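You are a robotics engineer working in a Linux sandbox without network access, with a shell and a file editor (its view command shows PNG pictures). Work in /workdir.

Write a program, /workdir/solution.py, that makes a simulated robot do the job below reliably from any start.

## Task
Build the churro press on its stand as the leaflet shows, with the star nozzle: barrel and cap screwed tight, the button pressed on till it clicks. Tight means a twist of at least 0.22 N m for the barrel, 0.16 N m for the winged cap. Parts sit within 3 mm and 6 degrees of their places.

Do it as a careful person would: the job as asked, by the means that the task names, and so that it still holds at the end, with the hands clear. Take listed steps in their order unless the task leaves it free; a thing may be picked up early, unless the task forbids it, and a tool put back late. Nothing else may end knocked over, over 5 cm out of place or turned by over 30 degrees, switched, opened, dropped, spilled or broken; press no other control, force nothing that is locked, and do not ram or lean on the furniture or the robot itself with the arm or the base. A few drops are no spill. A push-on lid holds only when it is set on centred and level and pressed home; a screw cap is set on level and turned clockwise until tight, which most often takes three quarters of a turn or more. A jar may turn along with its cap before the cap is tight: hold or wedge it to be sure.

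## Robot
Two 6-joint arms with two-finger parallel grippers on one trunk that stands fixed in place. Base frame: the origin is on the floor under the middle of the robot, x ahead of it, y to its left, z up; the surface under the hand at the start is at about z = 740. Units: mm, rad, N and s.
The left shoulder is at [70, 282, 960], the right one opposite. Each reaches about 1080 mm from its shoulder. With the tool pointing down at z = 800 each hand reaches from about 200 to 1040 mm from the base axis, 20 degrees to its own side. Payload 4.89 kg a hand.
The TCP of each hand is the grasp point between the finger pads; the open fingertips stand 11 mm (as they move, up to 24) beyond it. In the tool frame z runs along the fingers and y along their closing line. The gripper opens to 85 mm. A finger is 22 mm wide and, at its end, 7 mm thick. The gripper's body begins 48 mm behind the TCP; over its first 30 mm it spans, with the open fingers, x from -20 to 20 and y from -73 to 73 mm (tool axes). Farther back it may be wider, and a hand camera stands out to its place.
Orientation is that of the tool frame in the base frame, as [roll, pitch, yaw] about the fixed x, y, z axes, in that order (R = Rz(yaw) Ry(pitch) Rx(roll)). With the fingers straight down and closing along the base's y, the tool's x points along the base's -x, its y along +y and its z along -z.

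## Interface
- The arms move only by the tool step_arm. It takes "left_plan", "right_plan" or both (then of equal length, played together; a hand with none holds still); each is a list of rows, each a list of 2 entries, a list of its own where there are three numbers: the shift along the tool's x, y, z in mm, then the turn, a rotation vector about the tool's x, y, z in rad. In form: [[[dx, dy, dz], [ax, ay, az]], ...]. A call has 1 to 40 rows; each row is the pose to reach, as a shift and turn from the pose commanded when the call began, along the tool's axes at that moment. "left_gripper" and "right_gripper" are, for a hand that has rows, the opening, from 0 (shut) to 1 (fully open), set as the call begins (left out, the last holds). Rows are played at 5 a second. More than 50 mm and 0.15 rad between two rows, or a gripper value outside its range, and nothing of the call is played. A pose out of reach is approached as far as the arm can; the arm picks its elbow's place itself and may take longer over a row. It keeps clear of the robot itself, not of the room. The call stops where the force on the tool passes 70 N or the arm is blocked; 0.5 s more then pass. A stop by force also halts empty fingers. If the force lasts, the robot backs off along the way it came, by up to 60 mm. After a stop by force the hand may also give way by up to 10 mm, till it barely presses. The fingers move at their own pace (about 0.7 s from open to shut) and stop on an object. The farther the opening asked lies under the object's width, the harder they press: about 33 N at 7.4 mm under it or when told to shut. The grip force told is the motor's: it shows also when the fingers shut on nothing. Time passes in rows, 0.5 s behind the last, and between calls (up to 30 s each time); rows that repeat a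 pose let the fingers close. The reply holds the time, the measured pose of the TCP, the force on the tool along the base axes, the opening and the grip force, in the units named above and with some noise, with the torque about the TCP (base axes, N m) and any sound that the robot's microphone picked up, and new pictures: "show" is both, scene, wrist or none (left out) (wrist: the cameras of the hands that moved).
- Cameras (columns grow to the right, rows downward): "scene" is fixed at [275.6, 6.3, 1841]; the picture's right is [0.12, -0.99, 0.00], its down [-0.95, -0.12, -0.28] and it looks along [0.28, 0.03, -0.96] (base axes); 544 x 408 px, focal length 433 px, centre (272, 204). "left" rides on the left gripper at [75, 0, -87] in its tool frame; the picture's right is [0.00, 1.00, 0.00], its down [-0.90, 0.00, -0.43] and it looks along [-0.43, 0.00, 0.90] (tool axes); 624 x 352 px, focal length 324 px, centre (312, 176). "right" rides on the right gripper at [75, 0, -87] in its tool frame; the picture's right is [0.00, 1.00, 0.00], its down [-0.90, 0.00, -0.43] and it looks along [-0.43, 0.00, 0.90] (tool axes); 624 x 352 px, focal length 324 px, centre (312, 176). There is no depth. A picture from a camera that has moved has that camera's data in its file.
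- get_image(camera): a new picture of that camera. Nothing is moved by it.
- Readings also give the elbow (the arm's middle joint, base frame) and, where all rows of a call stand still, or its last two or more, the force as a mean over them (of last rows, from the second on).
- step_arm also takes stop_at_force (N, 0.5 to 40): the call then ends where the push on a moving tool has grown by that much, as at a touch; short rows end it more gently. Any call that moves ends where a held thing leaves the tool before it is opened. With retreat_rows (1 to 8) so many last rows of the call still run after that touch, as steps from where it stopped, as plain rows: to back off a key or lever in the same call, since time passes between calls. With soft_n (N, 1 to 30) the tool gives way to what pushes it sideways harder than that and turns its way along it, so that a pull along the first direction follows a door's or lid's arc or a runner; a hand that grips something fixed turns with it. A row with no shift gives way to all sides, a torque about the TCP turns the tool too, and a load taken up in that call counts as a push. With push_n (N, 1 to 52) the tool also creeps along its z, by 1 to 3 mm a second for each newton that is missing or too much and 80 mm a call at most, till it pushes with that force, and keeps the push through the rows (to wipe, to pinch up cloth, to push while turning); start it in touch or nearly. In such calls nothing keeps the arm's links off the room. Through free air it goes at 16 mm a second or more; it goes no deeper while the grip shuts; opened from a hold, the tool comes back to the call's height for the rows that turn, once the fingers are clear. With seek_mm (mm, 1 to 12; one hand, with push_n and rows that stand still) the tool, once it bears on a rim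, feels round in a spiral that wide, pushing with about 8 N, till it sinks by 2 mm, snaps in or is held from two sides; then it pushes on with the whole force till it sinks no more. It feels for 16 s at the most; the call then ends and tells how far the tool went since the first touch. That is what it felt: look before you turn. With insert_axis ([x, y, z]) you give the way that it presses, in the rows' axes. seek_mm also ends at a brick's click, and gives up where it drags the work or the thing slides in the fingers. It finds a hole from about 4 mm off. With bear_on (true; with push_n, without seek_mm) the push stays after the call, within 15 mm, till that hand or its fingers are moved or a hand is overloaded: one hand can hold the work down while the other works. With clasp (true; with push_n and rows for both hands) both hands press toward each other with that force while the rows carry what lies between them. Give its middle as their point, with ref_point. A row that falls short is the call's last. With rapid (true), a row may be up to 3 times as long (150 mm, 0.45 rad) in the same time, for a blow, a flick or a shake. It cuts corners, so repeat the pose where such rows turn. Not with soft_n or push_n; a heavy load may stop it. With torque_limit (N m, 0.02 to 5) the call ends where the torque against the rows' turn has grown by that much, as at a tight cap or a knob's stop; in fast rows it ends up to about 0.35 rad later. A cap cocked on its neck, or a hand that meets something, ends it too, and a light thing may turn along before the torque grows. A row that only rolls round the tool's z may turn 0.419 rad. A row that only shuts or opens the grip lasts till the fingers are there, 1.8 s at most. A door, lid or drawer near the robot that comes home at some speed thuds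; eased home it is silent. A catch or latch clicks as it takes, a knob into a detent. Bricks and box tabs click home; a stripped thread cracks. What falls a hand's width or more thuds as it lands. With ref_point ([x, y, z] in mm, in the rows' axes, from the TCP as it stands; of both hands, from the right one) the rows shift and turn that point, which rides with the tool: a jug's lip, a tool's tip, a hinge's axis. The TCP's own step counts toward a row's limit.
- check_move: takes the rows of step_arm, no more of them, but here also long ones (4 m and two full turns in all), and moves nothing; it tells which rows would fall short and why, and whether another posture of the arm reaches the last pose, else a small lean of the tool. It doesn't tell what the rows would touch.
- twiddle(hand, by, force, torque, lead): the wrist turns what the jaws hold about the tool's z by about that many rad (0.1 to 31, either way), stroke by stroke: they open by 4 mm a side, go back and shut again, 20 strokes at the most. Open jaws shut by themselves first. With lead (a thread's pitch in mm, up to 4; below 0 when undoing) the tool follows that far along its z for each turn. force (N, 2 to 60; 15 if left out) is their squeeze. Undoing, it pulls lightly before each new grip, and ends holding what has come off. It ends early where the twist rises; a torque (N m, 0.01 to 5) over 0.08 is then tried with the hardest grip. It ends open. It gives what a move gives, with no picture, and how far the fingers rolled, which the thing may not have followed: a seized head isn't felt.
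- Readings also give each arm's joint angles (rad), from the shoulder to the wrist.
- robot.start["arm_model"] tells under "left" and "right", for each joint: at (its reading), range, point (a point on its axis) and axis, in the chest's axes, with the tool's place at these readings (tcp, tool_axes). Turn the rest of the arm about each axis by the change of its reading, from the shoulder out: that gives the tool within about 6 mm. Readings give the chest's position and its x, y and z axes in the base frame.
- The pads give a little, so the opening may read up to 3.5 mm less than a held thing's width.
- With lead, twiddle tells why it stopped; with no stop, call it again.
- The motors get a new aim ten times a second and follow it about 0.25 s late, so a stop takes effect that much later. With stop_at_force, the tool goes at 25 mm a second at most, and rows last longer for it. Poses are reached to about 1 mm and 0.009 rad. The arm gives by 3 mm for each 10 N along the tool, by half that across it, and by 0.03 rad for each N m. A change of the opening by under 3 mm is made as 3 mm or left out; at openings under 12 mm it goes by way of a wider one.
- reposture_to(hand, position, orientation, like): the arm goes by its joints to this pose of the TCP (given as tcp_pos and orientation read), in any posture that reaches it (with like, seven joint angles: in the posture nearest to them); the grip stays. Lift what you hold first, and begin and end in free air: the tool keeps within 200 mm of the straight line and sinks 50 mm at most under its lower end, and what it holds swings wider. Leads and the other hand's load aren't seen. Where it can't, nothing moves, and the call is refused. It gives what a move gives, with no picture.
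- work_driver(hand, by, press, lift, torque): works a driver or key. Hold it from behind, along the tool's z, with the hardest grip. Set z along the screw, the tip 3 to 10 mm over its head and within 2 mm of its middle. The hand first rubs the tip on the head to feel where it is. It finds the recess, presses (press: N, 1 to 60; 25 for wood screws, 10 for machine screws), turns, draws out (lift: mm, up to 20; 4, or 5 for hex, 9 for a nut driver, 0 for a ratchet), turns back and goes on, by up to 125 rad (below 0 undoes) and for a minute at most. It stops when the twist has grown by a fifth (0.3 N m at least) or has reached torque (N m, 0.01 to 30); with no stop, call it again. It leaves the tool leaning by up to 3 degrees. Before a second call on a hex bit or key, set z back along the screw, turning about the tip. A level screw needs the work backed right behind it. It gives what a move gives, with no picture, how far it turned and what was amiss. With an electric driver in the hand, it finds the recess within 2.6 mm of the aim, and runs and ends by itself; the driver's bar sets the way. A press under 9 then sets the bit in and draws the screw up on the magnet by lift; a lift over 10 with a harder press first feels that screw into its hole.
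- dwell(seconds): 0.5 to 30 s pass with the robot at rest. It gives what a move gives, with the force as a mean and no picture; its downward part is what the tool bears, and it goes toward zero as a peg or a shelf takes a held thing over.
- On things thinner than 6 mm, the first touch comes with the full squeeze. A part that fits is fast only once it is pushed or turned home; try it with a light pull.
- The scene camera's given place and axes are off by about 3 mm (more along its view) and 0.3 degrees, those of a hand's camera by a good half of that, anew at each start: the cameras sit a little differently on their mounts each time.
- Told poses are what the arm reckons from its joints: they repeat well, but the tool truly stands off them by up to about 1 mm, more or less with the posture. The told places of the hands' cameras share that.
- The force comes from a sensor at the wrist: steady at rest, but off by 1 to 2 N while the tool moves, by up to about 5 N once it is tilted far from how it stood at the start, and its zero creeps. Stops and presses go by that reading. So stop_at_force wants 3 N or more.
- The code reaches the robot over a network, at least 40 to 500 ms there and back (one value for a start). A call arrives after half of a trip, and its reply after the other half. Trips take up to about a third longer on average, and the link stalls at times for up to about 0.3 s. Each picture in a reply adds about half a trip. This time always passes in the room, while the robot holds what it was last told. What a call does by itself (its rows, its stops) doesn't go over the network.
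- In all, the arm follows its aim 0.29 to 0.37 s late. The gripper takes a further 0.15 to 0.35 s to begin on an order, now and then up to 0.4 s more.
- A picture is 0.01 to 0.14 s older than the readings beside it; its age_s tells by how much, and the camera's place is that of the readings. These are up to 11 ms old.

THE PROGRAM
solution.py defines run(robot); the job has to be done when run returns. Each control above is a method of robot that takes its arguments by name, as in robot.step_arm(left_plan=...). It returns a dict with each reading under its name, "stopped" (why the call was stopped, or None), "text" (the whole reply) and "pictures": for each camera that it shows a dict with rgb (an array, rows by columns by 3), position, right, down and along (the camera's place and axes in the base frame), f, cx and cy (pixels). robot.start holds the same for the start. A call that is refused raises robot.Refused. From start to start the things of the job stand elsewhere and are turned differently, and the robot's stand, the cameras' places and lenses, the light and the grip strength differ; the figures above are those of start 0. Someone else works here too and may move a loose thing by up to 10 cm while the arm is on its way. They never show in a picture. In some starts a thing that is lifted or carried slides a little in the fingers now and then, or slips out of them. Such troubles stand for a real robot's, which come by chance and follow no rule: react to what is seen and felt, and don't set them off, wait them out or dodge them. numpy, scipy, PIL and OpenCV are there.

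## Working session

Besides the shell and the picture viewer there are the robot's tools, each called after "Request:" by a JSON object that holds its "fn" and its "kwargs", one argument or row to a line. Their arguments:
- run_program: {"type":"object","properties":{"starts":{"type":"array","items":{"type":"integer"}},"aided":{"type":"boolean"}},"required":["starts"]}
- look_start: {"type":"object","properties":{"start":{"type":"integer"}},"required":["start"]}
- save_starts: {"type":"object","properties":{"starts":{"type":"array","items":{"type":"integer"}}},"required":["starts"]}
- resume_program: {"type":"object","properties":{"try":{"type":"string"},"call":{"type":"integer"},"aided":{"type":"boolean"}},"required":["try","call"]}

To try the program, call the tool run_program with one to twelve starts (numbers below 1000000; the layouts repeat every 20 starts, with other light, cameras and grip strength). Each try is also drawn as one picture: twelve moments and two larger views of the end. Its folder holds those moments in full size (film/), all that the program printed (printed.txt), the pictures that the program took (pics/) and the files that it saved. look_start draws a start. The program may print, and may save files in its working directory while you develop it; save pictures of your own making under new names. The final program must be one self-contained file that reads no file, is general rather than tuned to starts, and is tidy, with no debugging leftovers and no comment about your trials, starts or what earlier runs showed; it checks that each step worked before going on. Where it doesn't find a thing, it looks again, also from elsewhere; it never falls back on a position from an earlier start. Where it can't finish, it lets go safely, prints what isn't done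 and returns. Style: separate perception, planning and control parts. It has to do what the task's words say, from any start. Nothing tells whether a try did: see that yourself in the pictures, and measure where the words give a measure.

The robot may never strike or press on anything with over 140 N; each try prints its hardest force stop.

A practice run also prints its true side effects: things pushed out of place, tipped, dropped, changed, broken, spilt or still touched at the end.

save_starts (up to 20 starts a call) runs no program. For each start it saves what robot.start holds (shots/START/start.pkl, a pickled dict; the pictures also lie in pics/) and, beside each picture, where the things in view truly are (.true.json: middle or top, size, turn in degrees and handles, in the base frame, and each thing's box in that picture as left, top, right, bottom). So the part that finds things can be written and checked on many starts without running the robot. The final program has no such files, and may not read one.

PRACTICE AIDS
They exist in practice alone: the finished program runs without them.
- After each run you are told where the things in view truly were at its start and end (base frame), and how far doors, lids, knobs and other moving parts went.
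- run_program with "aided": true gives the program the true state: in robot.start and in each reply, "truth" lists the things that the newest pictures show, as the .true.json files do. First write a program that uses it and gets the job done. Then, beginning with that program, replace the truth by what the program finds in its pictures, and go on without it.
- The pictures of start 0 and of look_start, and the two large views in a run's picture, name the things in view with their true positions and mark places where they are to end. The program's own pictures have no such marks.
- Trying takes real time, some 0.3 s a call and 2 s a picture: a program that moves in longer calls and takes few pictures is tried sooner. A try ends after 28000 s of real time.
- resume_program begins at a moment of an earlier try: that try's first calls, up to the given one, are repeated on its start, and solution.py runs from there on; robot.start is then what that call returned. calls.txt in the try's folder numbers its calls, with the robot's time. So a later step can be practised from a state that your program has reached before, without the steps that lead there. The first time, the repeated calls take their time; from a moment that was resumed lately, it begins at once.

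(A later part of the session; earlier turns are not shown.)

View /workdir/tmp/all.png

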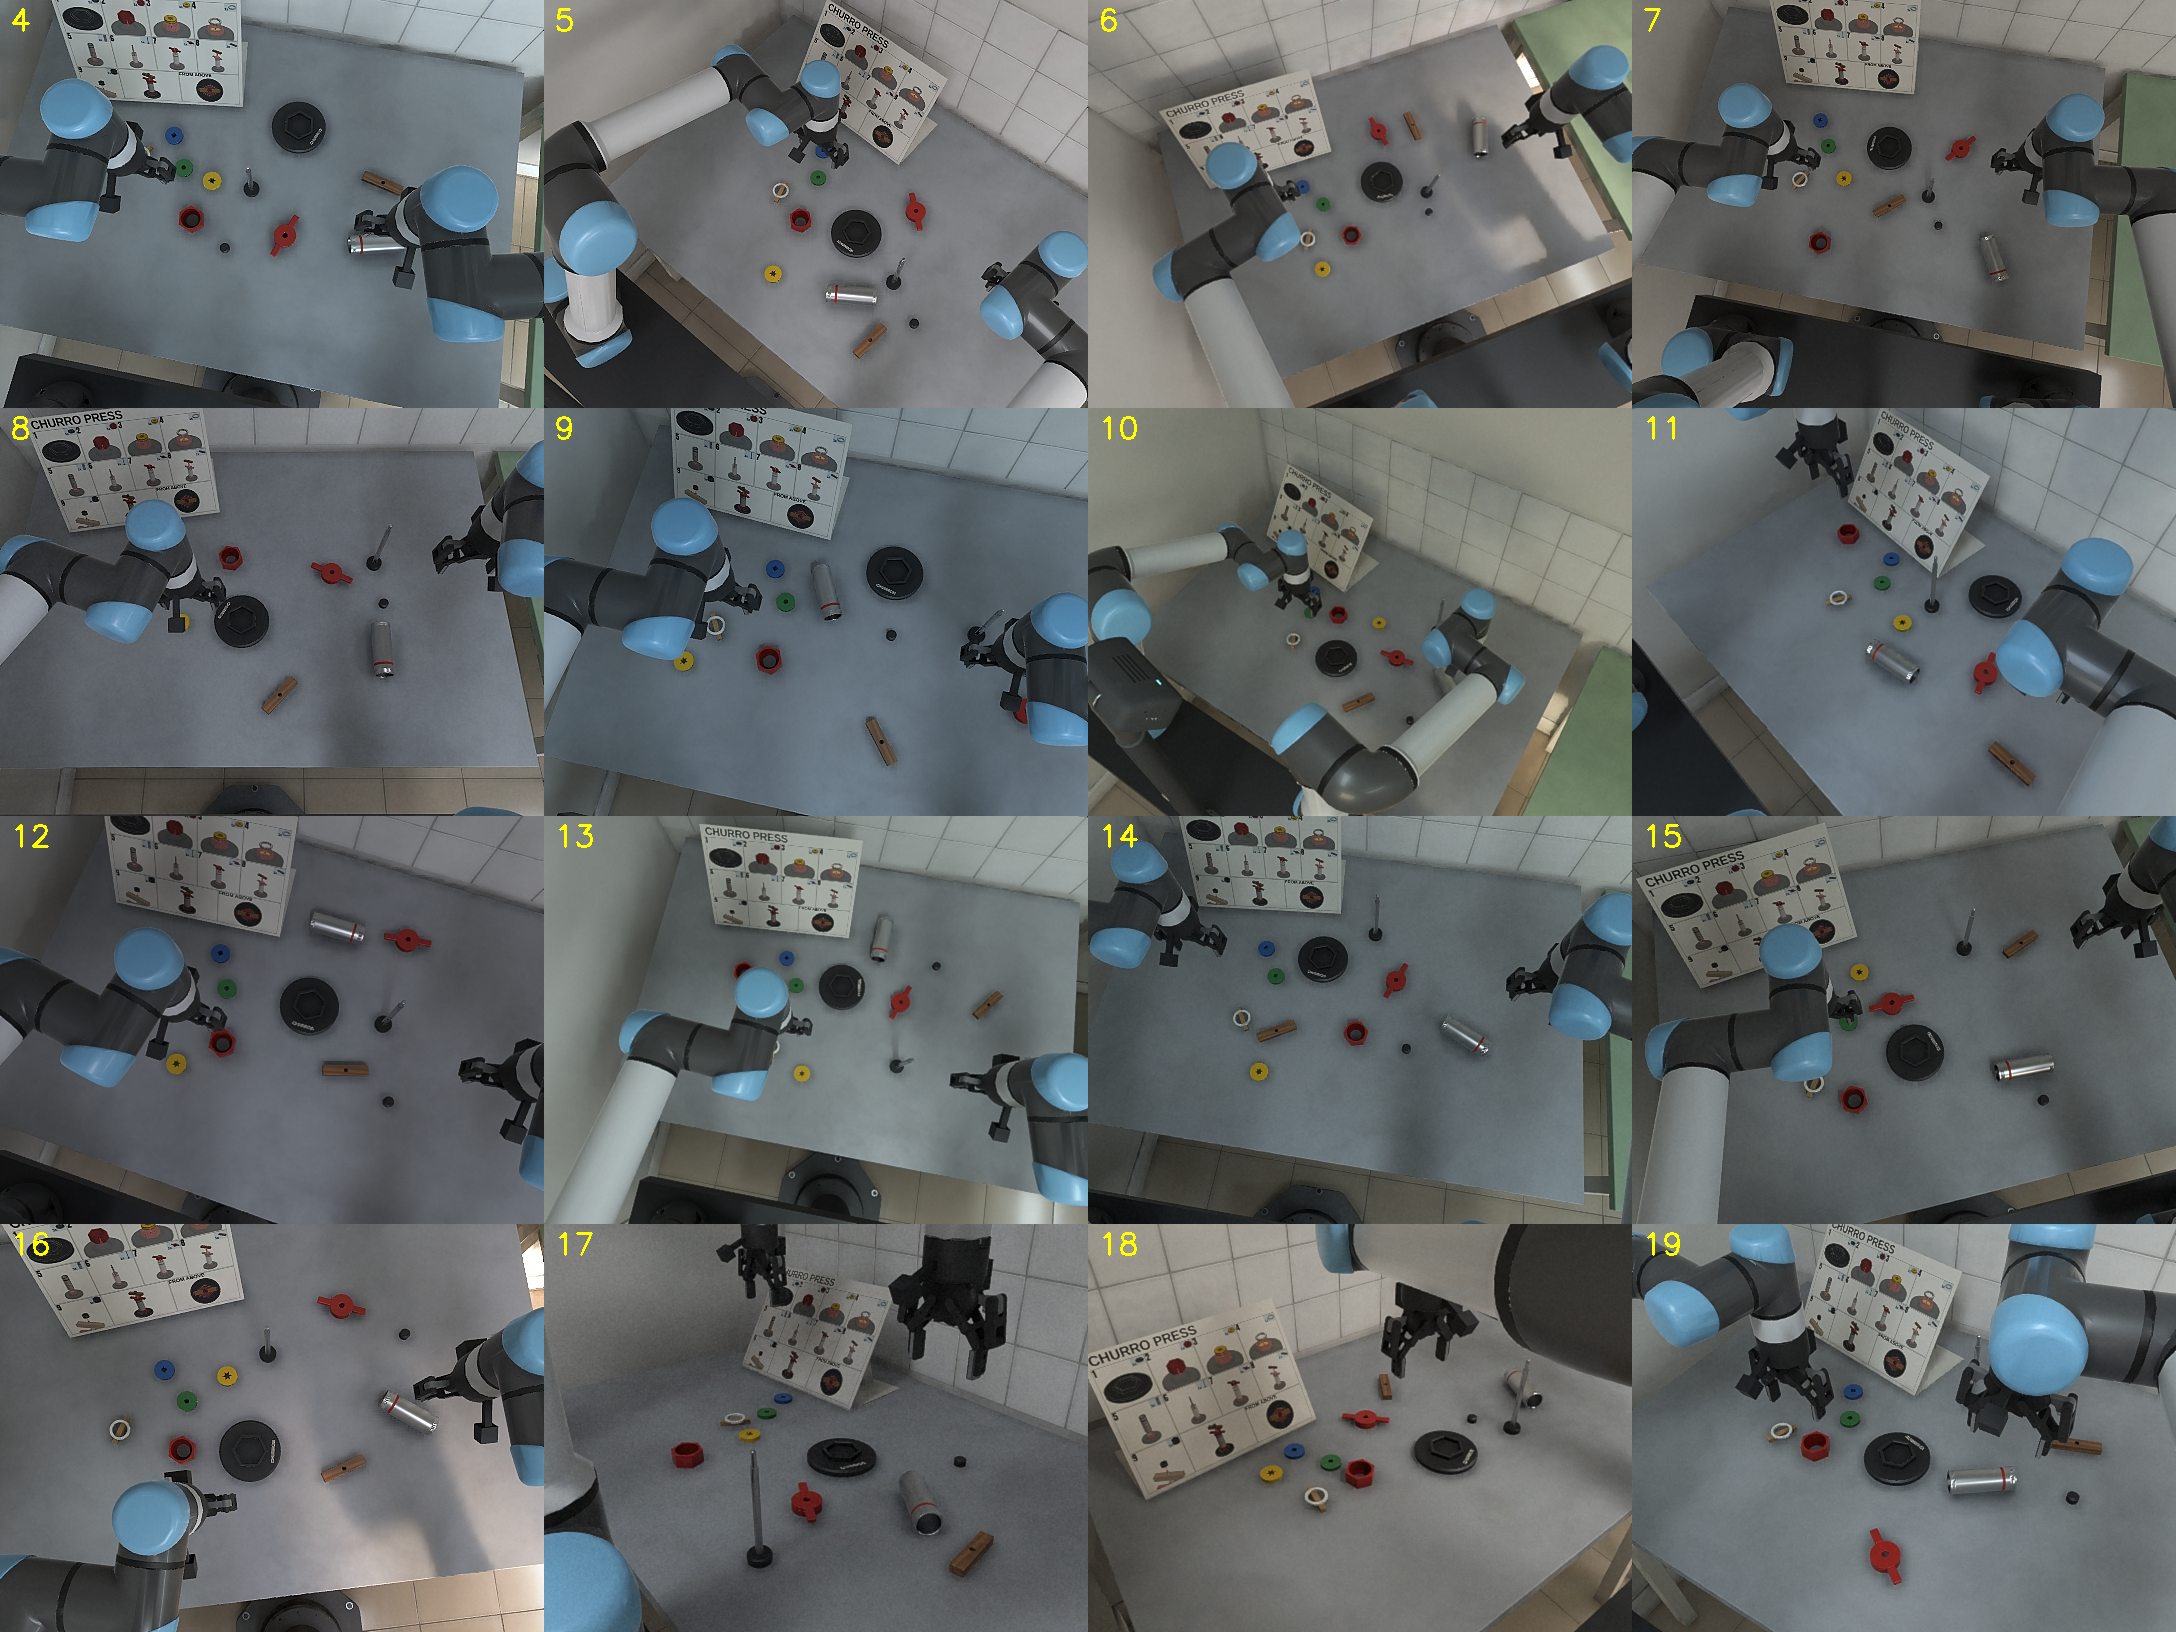

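```bash
cd /workdir; cat > lib0.py <<'E'
import numpy as np, cv2, pickle
from scipy.spatial.transform import Rotation as Rot
def rpy(o): return Rot.from_euler('xyz',o).as_matrix()
def rz(a): return Rot.from_rotvec([0,0,a]).as_matrix()
def rv(v): return Rot.from_rotvec(v).as_matrix()
DOWN=np.diag([-1.,1.,-1.])
class Arm:
    def __init__(s,robot,side,st):
        s.r=robot; s.side=side; s.st=st
        s.p=np.array(st['last'][side+'_tcp_pos'],float); s.R=rpy(st['last'][side+'_orientation'])
    def meas(s):
        l=s.st['last']; return np.array(l[s.side+'_tcp_pos']),rpy(l[s.side+'_orientation'])
    def rows(s,p,R,step=45,astep=0.13,hold=0):
        d=s.R.T@(np.array(p)-s.p); w=Rot.from_matrix(s.R.T@R).as_rotvec()
        n=max(1,int(np.ceil(max(np.linalg.norm(d)/step,np.linalg.norm(w)/astep))))
        return [[(d*k/n).tolist(),(w*k/n).tolist()] for k in list(range(1,n+1))+[n]*hold]
    def go(s,p,R=None,grip=None,step=45,astep=0.13,hold=0,**kw):
        R=s.R if R is None else R
        a={s.side+'_plan':s.rows(p,R,step,astep,hold)}
        if grip is not None: a[s.side+'_gripper']=float(np.clip(grip/85,0,1))
        o=s.r.step_arm(**a,**kw); s.st['last']=o
        s.p=np.array(p,float); s.R=R
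        mp,mR=s.meas()
        if o['stopped']:
            print('stopped',o['stopped']); s.p,s.R=mp,mR
        return o
def camR(along,right):
    # tool rotation for a camera looking along `along`
    a=np.array(along,float);a/=np.linalg.norm(a);r=np.array(right,float);r-=a*(a@r);r/=np.linalg.norm(r);d=np.cross(a,r)
    C=np.array([[0,1,0],[-0.903,0,-0.4297],[-0.4297,0,0.903]]).T
    return Rot.from_matrix(np.column_stack([r,d,a])@C.T).as_matrix()
CAM=np.array([75,0,-87.])
E
cat > explore.py <<'E'

def run(robot):
    st={'last':robot.start}
    print(robot.start.keys())
    print(robot.start.get('truth'))
    L=Arm(robot,'left',st); Rr=Arm(robot,'right',st)
    c=np.array([950,331,873.]); n=np.array([-np.cos(np.radians(35)),0,np.sin(np.radians(35))])
    up=np.array([n[2],0,-n[0]])
    R=camR(-n,[0,1,0])
    o=L.go(c+n*330-R@CAM-up*50,R,hold=2,show='wrist'); print(o['text']); print(o.keys())
    for u in [70,-10,-85]:
        for y in [100,-100]:
            o=L.go(c+n*165+up*(u-12)+[0,y,0]-R@CAM,R,hold=2,show='wrist'); print(o['left_tcp_pos'],L.p)
    print(o['text'])
E
cat lib0.py explore.py > solution.py
```

```text
(no output)
```

Request:
{"fn": "run_program", "kwargs": {
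  "starts": [2],
  "aided": true
}}

```text
start 2: the program ran to its end; ended at 19 s after 7 calls; force stops 0; side effects: none; picture: runs/002_start2/film.png
truly, at the start (base frame, mm): churro press stand middle [491.0, 169.0, 753.0], turned -101.0 degrees; nozzle ring middle [727.0, 77.0, 754.0], turned 65.0 degrees; star nozzle middle [662.0, 215.0, 745.0], turned -18.0 degrees; white seal middle [588.0, 453.0, 754.0], turned -119.0 degrees; plunger middle [752.0, -66.0, 837.0], turned 3.0 degrees; wooden handle middle [584.0, -237.0, 748.0], turned -32.0 degrees; barrel middle [450.0, -74.0, 764.0], turned 121.0 degrees; winged cap middle [647.0, -50.0, 749.0], turned -49.0 degrees; black button middle [475.0, -222.0, 748.0], turned 176.0 degrees; round nozzle middle [670.0, 310.0, 745.0], turned -90.0 degrees; seal rest middle [588.0, 453.0, 746.0], turned -119.0 degrees; square nozzle middle [750.0, 355.0, 745.0], turned -90.0 degrees; leaflet middle [950.0, 331.0, 873.0], turned -88.0 degrees
truly, at the end (base frame, mm): churro press stand middle [491.0, 169.0, 753.0], turned -101.0 degrees; nozzle ring middle [727.0, 77.0, 754.0], turned 65.0 degrees; star nozzle middle [662.0, 215.0, 745.0], turned -18.0 degrees; white seal middle [588.0, 453.0, 754.0], turned -119.0 degrees; plunger middle [752.0, -66.0, 837.0], turned 3.0 degrees; wooden handle middle [584.0, -237.0, 748.0], turned -32.0 degrees; barrel middle [450.0, -74.0, 764.0], turned 121.0 degrees; winged cap middle [647.0, -50.0, 749.0], turned -49.0 degrees; black button middle [475.0, -222.0, 748.0], turned 176.0 degrees; leaflet middle [950.0, 331.0, 873.0], turned -88.0 degrees; round nozzle middle [670.0, 310.0, 745.0], turned -90.0 degrees; seal rest middle [588.0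, 453.0, 746.0], turned -119.0 degrees
.515, 3.14]
left_wrist_force: [0.8, -0.4, 0.2]
left_mean force: [1.29, -0.49, 0.87]
left_wrist_torque: [0.11, 0.06, 0.02]
left_finger_gap: 85.1
left_grasp_force: 0.1
left_joint angles: [-0.077, 0.372, 0.0, 1.77, 2.656, 1.536, -0.068]
left_elbow: [215.1, 425.0, 1356.0]
right_tcp_pos: [617.9, -263.0, 1070.0]
right_orientation: [-3.141, 0.0, 3.141]
right_wrist_force: [0.2, 0.6, -0.1]
right_mean force: [0.0, 0.32, -0.18]
right_wrist_torque: [-0.08, 0.02, 0.0]
right_finger_gap: 85.1
right_grasp_force: 0.1
right_joint angles: [0.04, 0.183, 0.0, 1.557, 1.74, 1.571, 0.042]
right_elbow: [137.0, -410.2, 1377.9]
left joints allow a turn about the tool's z of: [2.967, -3.142]
chest position: [0.1, 0.1, 959.9]
chest axes: [[1.0, 0.0, -0.0001], [0.0, 1.0, 0.0], [0.0001, 0.0, 1.0]]
dict_keys(['stopped', 'text', 't', 'left_tcp_pos', 'left_orientation', 'left_wrist_force', 'left_mean force', 'left_wrist_torque', 'left_finger_gap', 'left_grasp_force', 'left_joint angles', 'left_elbow', 'right_tcp_pos', 'right_orientation', 'right_wrist_force', 'right_mean force', 'right_wrist_torque', 'right_finger_gap', 'right_grasp_force', 'right_joint angles', 'right_elbow', "left joints allow a turn about the tool's z of", 'chest position', 'chest axes', 'truth', 'pictures'])
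[956.3, 431.0, 976.1] [956.26014954 431.         976.46021998]
[956.3, 230.1, 976.6] [956.26014954 231.         976.46021998]
[910.4, 430.8, 911.5] [910.37403464 431.         910.92805644]
[909.8, 230.7, 910.5] [910.37403464 231.         910.92805644]
[867.6, 430.8, 849.5] [867.35580191 431.         849.49165312]
[867.2, 230.8, 849.5] [867.35580191 231.         849.49165312]
t: 18.9
left_tcp_pos: [867.2, 230.8, 849.5]
left_orientation: [3.136, 0.517, 3.14]
left_wrist_force: [0.6, -0.2, -0.4]
left_mean force: [0.83, -0.69, 0.12]
left_wrist_torque: [0.09, 0.0, 0.01]
left_finger_gap: 85.1
left_grasp_force: 0.0
left_joint angles: [0.08, 0.806, 0.0, 1.436, 2.756, 1.614, 0.068]
left_elbow: [364.9, 387.9, 1254.1]
right_tcp_pos: [617.9, -263.1, 1070.0]
right_orientation: [-3.141, 0.0, 3.141]
right_wrist_force: [0.0, -0.1, -0.1]
right_mean force: [-0.06, 0.06, -0.26]
right_wrist_torque: [0.02, 0.0, 0.01]
right_finger_gap: 85.1
right_grasp_force: 0.1
right_joint angles: [0.04, 0.183, 0.0, 1.557, 1.74, 1.571, 0.042]
right_elbow: [137.0, -410.2, 1377.9]
left joints allow a turn about the tool's z of: [3.142, -2.967]
chest position: [0.0, 0.0, 959.9]
chest axes: [[1.0, -0.0001, 0.0], [0.0001, 1.0, 0.0001], [0.0, -0.0001, 1.0]]
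```

```bash
cd /workdir; ls -R runs/002_start2; head -c 1500 runs/002_start2/printed.txt; cat runs/002_start2/calls.txt | cut -c1-300
```

```text
runs/002_start2:
calls.txt
film
film.png
pics
printed.txt
solution.py

runs/002_start2/film:
00_0s.png
01_0s.png
02_5s.png
03_5s.png
04_5s.png
05_11s.png
06_11s.png
07_16s.png
08_16s.png
09_16s.png
10_19s.png
11_19s.png

runs/002_start2/pics:
000_left.json
000_left.png
000_right.json
000_right.png
000_scene.json
000_scene.png
001_left.json
001_left.png
002_left.json
002_left.png
004_left.json
004_left.png
005_left.json
005_left.png
007_left.json
007_left.png
008_left.json
008_left.png
010_left.json
010_left.png
dict_keys(['stopped', 'text', 't', 'left_tcp_pos', 'left_orientation', 'left_wrist_force', 'left_wrist_torque', 'left_finger_gap', 'left_grasp_force', 'left_joint angles', 'left_elbow', 'right_tcp_pos', 'right_orientation', 'right_wrist_force', 'right_wrist_torque', 'right_finger_gap', 'right_grasp_force', 'right_joint angles', 'right_elbow', 'chest position', 'chest axes', 'truth', 'pictures', 'arm_model'])
[{'name': 'churro press stand', 'centre': [491.0, 169.0, 753.0], 'size': [140.0, 140.0, 26.0], 'yaw': -101.0, 'tilt': 0, 'foot_top_z': [740.0, 766.0]}, {'name': 'nozzle ring', 'centre': [727.0, 77.0, 754.0], 'size': [56.0, 65.0, 28.0], 'yaw': 65.0, 'tilt': 0, 'foot_top_z': [740.0, 768.0]}, {'name': 'star nozzle', 'centre': [662.0, 215.0, 745.0], 'size': [46.0, 46.0, 10.0], 'yaw': -18.0, 'tilt': 0, 'foot_top_z': [740.0, 750.0]}, {'name': 'white seal', 'centre': [588.0, 453.0, 754.0], 'size': [46.0, 46.0, 5.0], 'yaw': -119.0, 'tilt': 0, 'foot_top_z': [752.0, 757.0]}, {'name': 'plunger', 'centre': [752.0, -66.0, 837.0], 'size': [40.0, 40.0, 194.0], 'yaw': 3.0, 'tilt': 0, 'foot_top_z': [740.0, 934.0]}, {'name': 'wooden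 handle', 'centre': [584.0, -237.0, 748.0], 'size': [104.0, 24.0, 16.0], 'yaw': -32.0, 'tilt': 0, 'foot_top_z': [740.0, 756.0]}, {'name': 'barrel', 'centre': [450.0, -74.0, 764.0], 'size': [47.0, 47.0, 130.0], 'yaw': 121.0, 'tilt': 90, 'foot_top_z': [740.0, 787.0]}, {'name': 'winged cap', 'centre': [647.0, -50.0, 749.0], 'size': [116.0, 55.0, 18.0], 'yaw': -49.01 2.3 s step_arm
2 5.0 s step_arm
3 7.9 s step_arm
4 10.6 s step_arm
5 13.5 s step_arm
6 16.2 s step_arm
7 18.9 s step_arm
```

```bash
cd /workdir; cat > mont.py <<'E'
import sys,cv2,numpy as np
# usage: mont.py out cols scale rot files...
out,cols,sc,rot=sys.argv[1],int(sys.argv[2]),float(sys.argv[3]),int(sys.argv[4])
ims=[]
for f in sys.argv[5:]:
    im=cv2.imread(f)
    if rot: im=im[::-1,::-1].copy()
    im=cv2.resize(im,None,fx=sc,fy=sc,interpolation=cv2.INTER_CUBIC if sc>=1 else cv2.INTER_AREA)
    cv2.putText(im,f.split('/')[-1][:-4],(5,15),0,0.5,(0,255,255),1)
    ims.append(im)
h=max(i.shape[0] for i in ims);w=max(i.shape[1] for i in ims)
ims=[cv2.copyMakeBorder(i,0,h-i.shape[0],0,w-i.shape[1],0) for i in ims]
while len(ims)%cols: ims.append(np.zeros_like(ims[0]))
cv2.imwrite(out,np.vstack([np.hstack(ims[k:k+cols]) for k in range(0,len(ims),cols)]))
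E
P=runs/002_start2/pics; python3 mont.py tmp/a.png 2 1.6 1 $P/002_left.png $P/004_left.png $P/005_left.png $P/007_left.png $P/008_left.png $P/010_left.png; python3 mont.py tmp/b.png 1 2.5 1 $P/001_left.png
```

```text
(no output)
```

View /workdir/tmp/a.png

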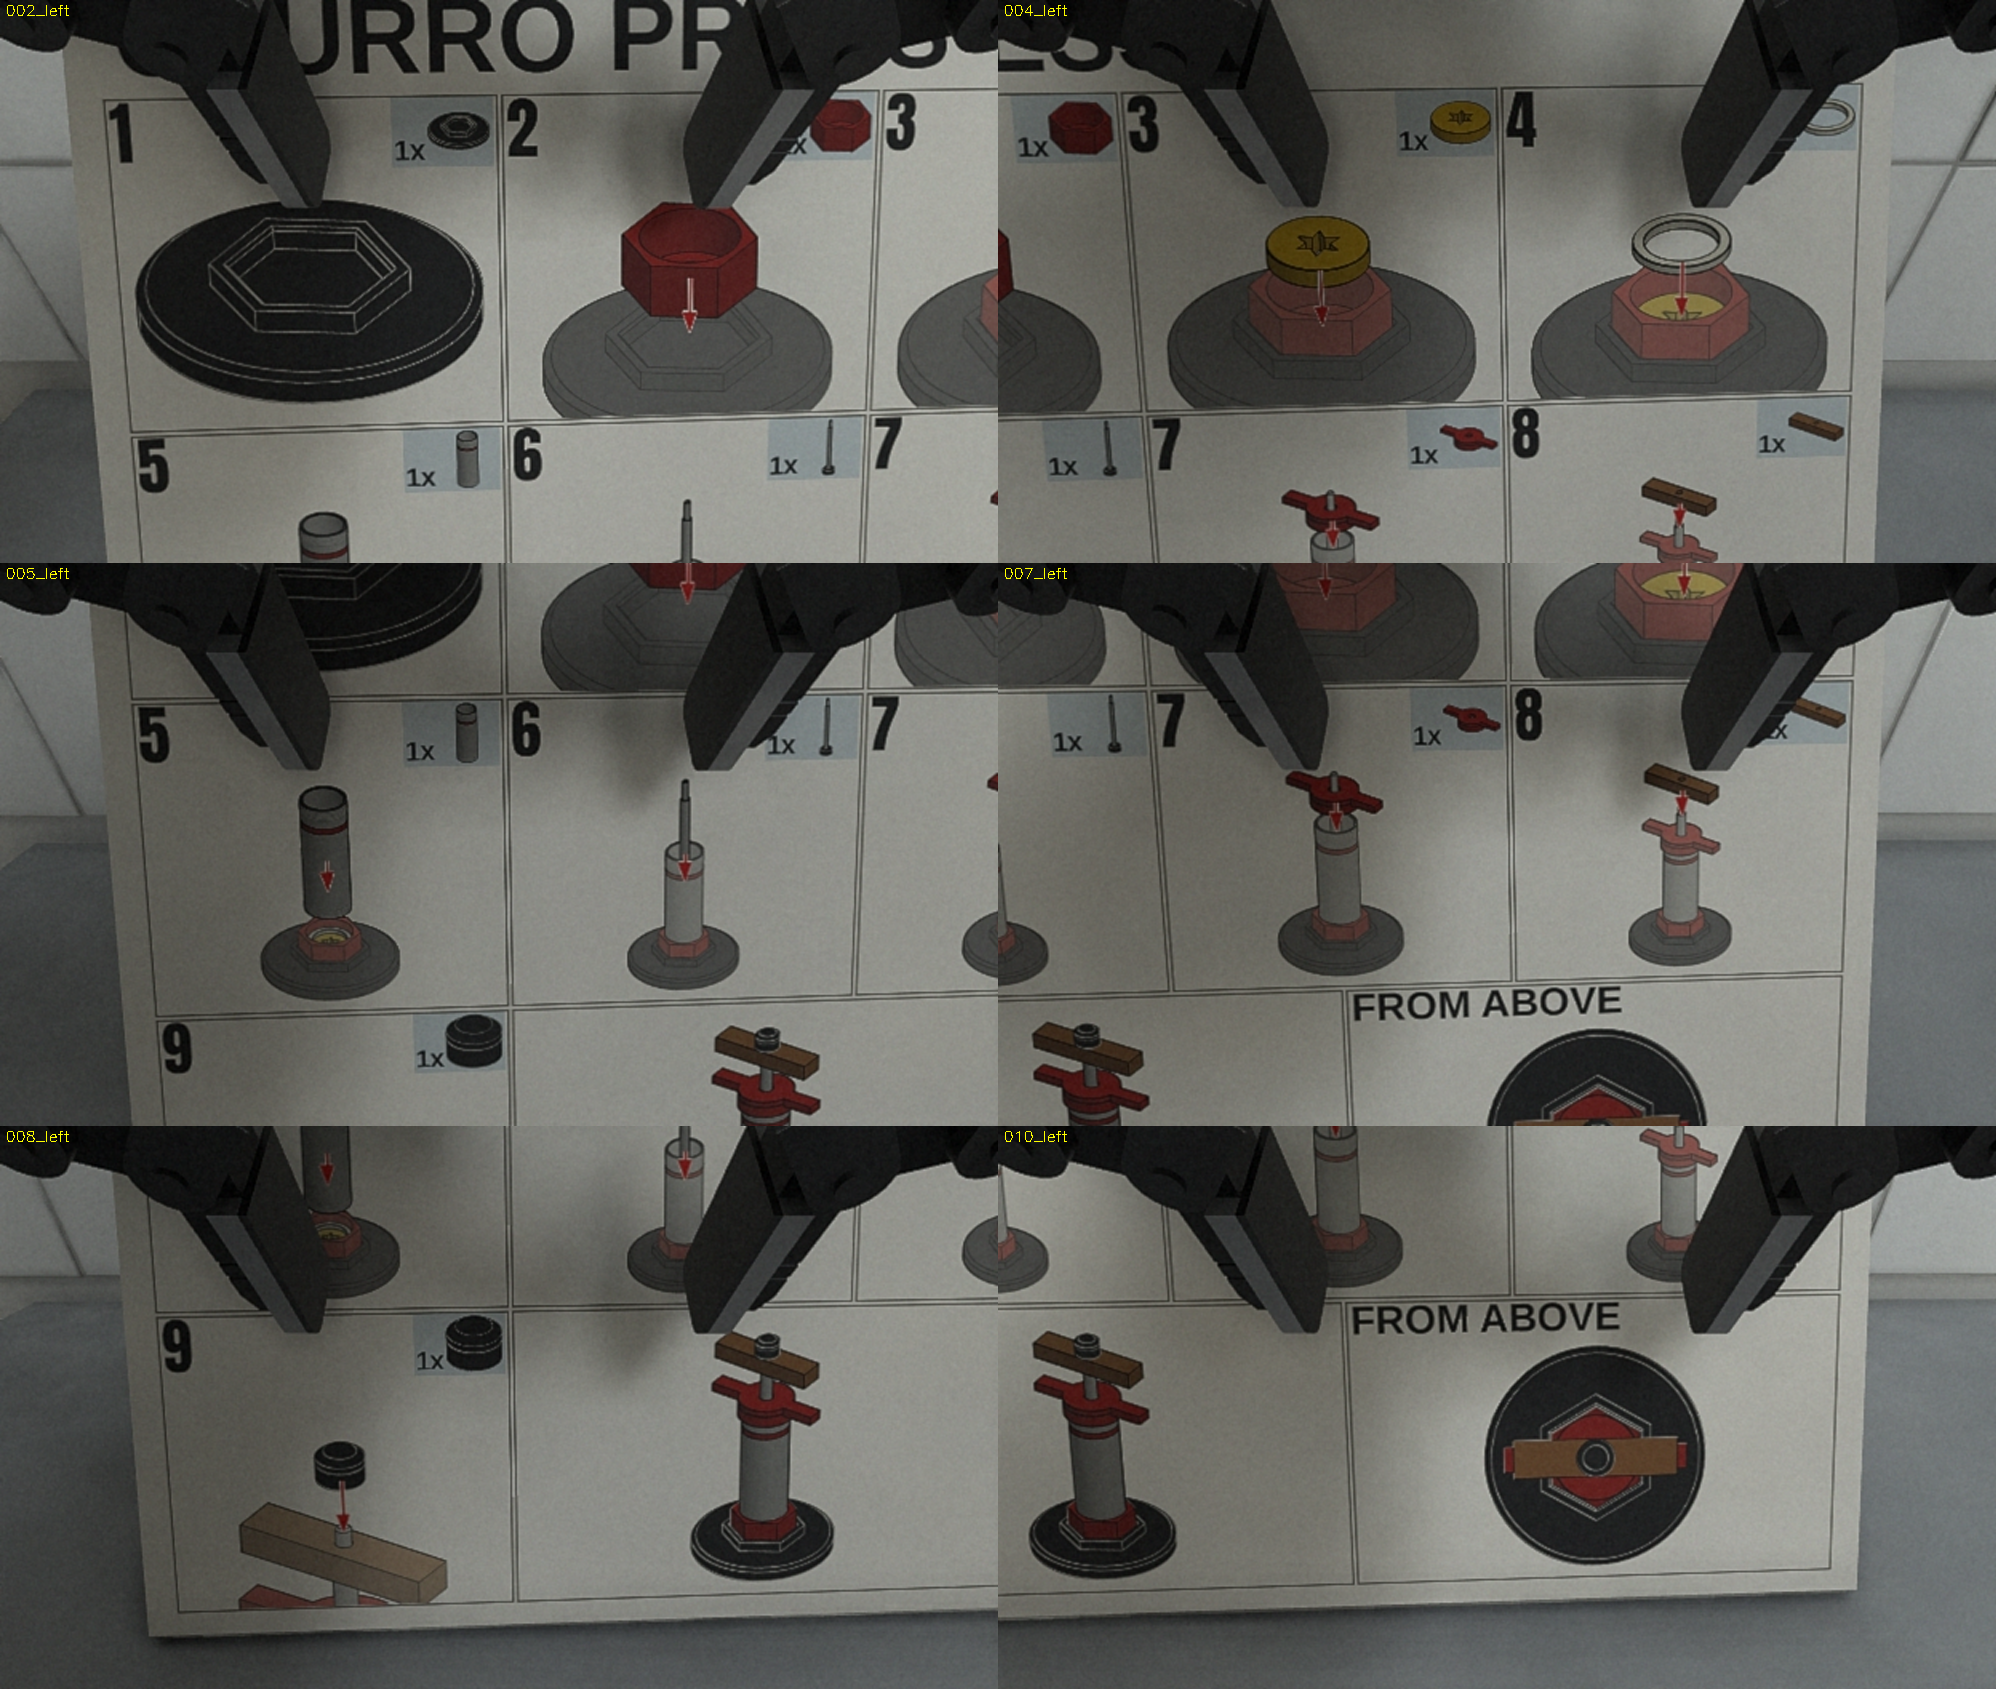

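```bash
cd /workdir; cat > explore.py <<'E'

def run(robot):
    st={'last':robot.start}
    T={t['name']:t for t in robot.start['truth']}
    L=Arm(robot,'left',st); Rr=Arm(robot,'right',st)
    def look(A,c,dist,tilt,yaw=0):
        n=rz(yaw)@np.array([-np.sin(tilt),0,np.cos(tilt)])
        R=camR(-n,rz(yaw)@[0,1,0])
        p=np.array(c)+n*dist-R@CAM
        A.go([A.p[0],A.p[1],max(A.p[2],p[2])]) 
        o=A.go(p,R,hold=2,show='wrist'); print(c,p,o[A.side+'_tcp_pos'])
    def up(A): A.go([A.p[0],A.p[1],990])
    for n in ['white seal','star nozzle','nozzle ring','churro press stand']:
        c=np.array(T[n]['centre']); c[2]=T[n]['foot_top_z'][1]
        L.go([c[0],c[1],900],DOWN)
        look(L,c,140,0.0); look(L,c,145,0.7)
    up(L); L.go([450,400,1000],DOWN)
    for n in ['wooden handle','black button','barrel','winged cap']:
        c=np.array(T[n]['centre']); c[2]=T[n]['foot_top_z'][1]
        Rr.go([c[0],c[1],990],DOWN)
        look(Rr,c,140,0.0); look(Rr,c,165,0.9)
        up(Rr)
    c=np.array(T['plunger']['centre']); c[2]=934
    Rr.go([c[0],c[1],1000],DOWN)
    look(Rr,c,70+60,0.0); look(Rr,c-[0,0,15],135,0.9);look(Rr,c-[0,0,15],135,1.3); look(Rr,c-[0,0,110],220,1.0)
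E
cat lib0.py explore.py > solution.py
```

```text
(no output)
```

Request:
{"fn": "run_program", "kwargs": {
  "starts": [2],
  "aided": true
}}

```text
start 2: the program ran to its end; ended at 113 s after 55 calls; force stops 0; side effects: none; picture: runs/003_start2/film.png
truly, at the start (base frame, mm): churro press stand middle [491.0, 169.0, 753.0], turned -101.0 degrees; nozzle ring middle [727.0, 77.0, 754.0], turned 65.0 degrees; star nozzle middle [662.0, 215.0, 745.0], turned -18.0 degrees; white seal middle [588.0, 453.0, 754.0], turned -119.0 degrees; plunger middle [752.0, -66.0, 837.0], turned 3.0 degrees; wooden handle middle [584.0, -237.0, 748.0], turned -32.0 degrees; barrel middle [450.0, -74.0, 764.0], turned 121.0 degrees; winged cap middle [647.0, -50.0, 749.0], turned -49.0 degrees; black button middle [475.0, -222.0, 748.0], turned 176.0 degrees; round nozzle middle [670.0, 310.0, 745.0], turned -90.0 degrees; seal rest middle [588.0, 453.0, 746.0], turned -119.0 degrees; square nozzle middle [750.0, 355.0, 745.0], turned -90.0 degrees; leaflet middle [950.0, 331.0, 873.0], turned -88.0 degrees
truly, at the end (base frame, mm): churro press stand middle [491.0, 169.0, 753.0], turned -101.0 degrees; nozzle ring middle [727.0, 77.0, 754.0], turned 65.0 degrees; star nozzle middle [662.0, 215.0, 745.0], turned -18.0 degrees; white seal middle [588.0, 453.0, 754.0], turned -119.0 degrees; plunger middle [752.0, -66.0, 837.0], turned 3.0 degrees; wooden handle middle [584.0, -237.0, 748.0], turned -32.0 degrees; barrel middle [450.0, -74.0, 764.0], turned 121.0 degrees; winged cap middle [647.0, -50.0, 749.0], turned -49.0 degrees; seal rest middle [588.0, 453.0, 746.0], turned -119.0 degrees; round nozzle middle [670.0, 310.0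, 745.0], turned -90.0 degrees; square nozzle middle [750.0, 355.0, 745.0], turned -90.0 degrees
[588. 453. 757.] [618.34032497 453.         786.21432998] [618.7, 453.0, 785.7]
[588. 453. 757.] [589.16408398 453.         802.71433696] [588.8, 452.6, 802.7]
[662. 215. 750.] [692.34032497 215.         779.21432998] [692.1, 215.2, 779.0]
[662. 215. 750.] [663.16408398 215.         795.71433696] [663.3, 215.0, 796.0]
[727.  77. 768.] [757.34032497  77.         797.21432998] [757.1, 77.3, 797.2]
[727.  77. 768.] [728.16408398  77.         813.71433696] [727.7, 77.2, 813.5]
[491. 169. 766.] [521.34032497 169.         795.21432998] [520.8, 169.4, 795.1]
[491. 169. 766.] [492.16408398 169.         811.71433696] [492.2, 168.7, 812.0]
[ 584. -237.  756.] [ 614.34032497 -237.          785.21432998] [614.2, -236.6, 785.0]
[ 584. -237.  756.] [ 560.39230488 -237.          813.46656093] [560.4, -236.4, 813.3]
[ 475. -222.  756.] [ 505.34032497 -222.          785.21432998] [505.4, -221.9, 784.8]
[ 475. -222.  756.] [ 451.39230488 -222.          813.46656093] [451.2, -222.0, 813.4]
[450. -74. 787.] [480.34032497 -74.         816.21432998] [480.1, -73.6, 815.8]
[450. -74. 787.] [426.39230488 -74.         844.46656093] [426.1, -74.0, 843.9]
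[647. -50. 758.] [677.34032497 -50.         787.21432998] [677.2, -49.6, 786.3]
[647. -50. 758.] [623.39230488 -50.         815.46656093] [623.1, -50.2, 815.2]
[752. -66. 934.] [782.34032497 -66.         953.21432998] [776.2, -66.2, 960.4]
[752. -66. 919.] [751.89211216 -66.         957.81826189] [745.8, -66.2, 962.4]
[752. -66. 919.] [736.78408553 -66.         954.71197338] [730.4, -67.0, 958.0]
[752. -66. 824.] [676.49225773 -66.         908.53925745] [673.6, -66.5, 907.8]
```

```bash
cd /workdir; P=runs/003_start2/pics; F=$(ls $P/*.png | grep -v 000_); echo $F | wc -w; python3 mont.py tmp/a.png 2 1.5 1 $(echo $F | cut -d' ' -f1-8); python3 mont.py tmp/b.png 3 1.05 1 $(echo $F | cut -d' ' -f9-20)
```

```text
20
```

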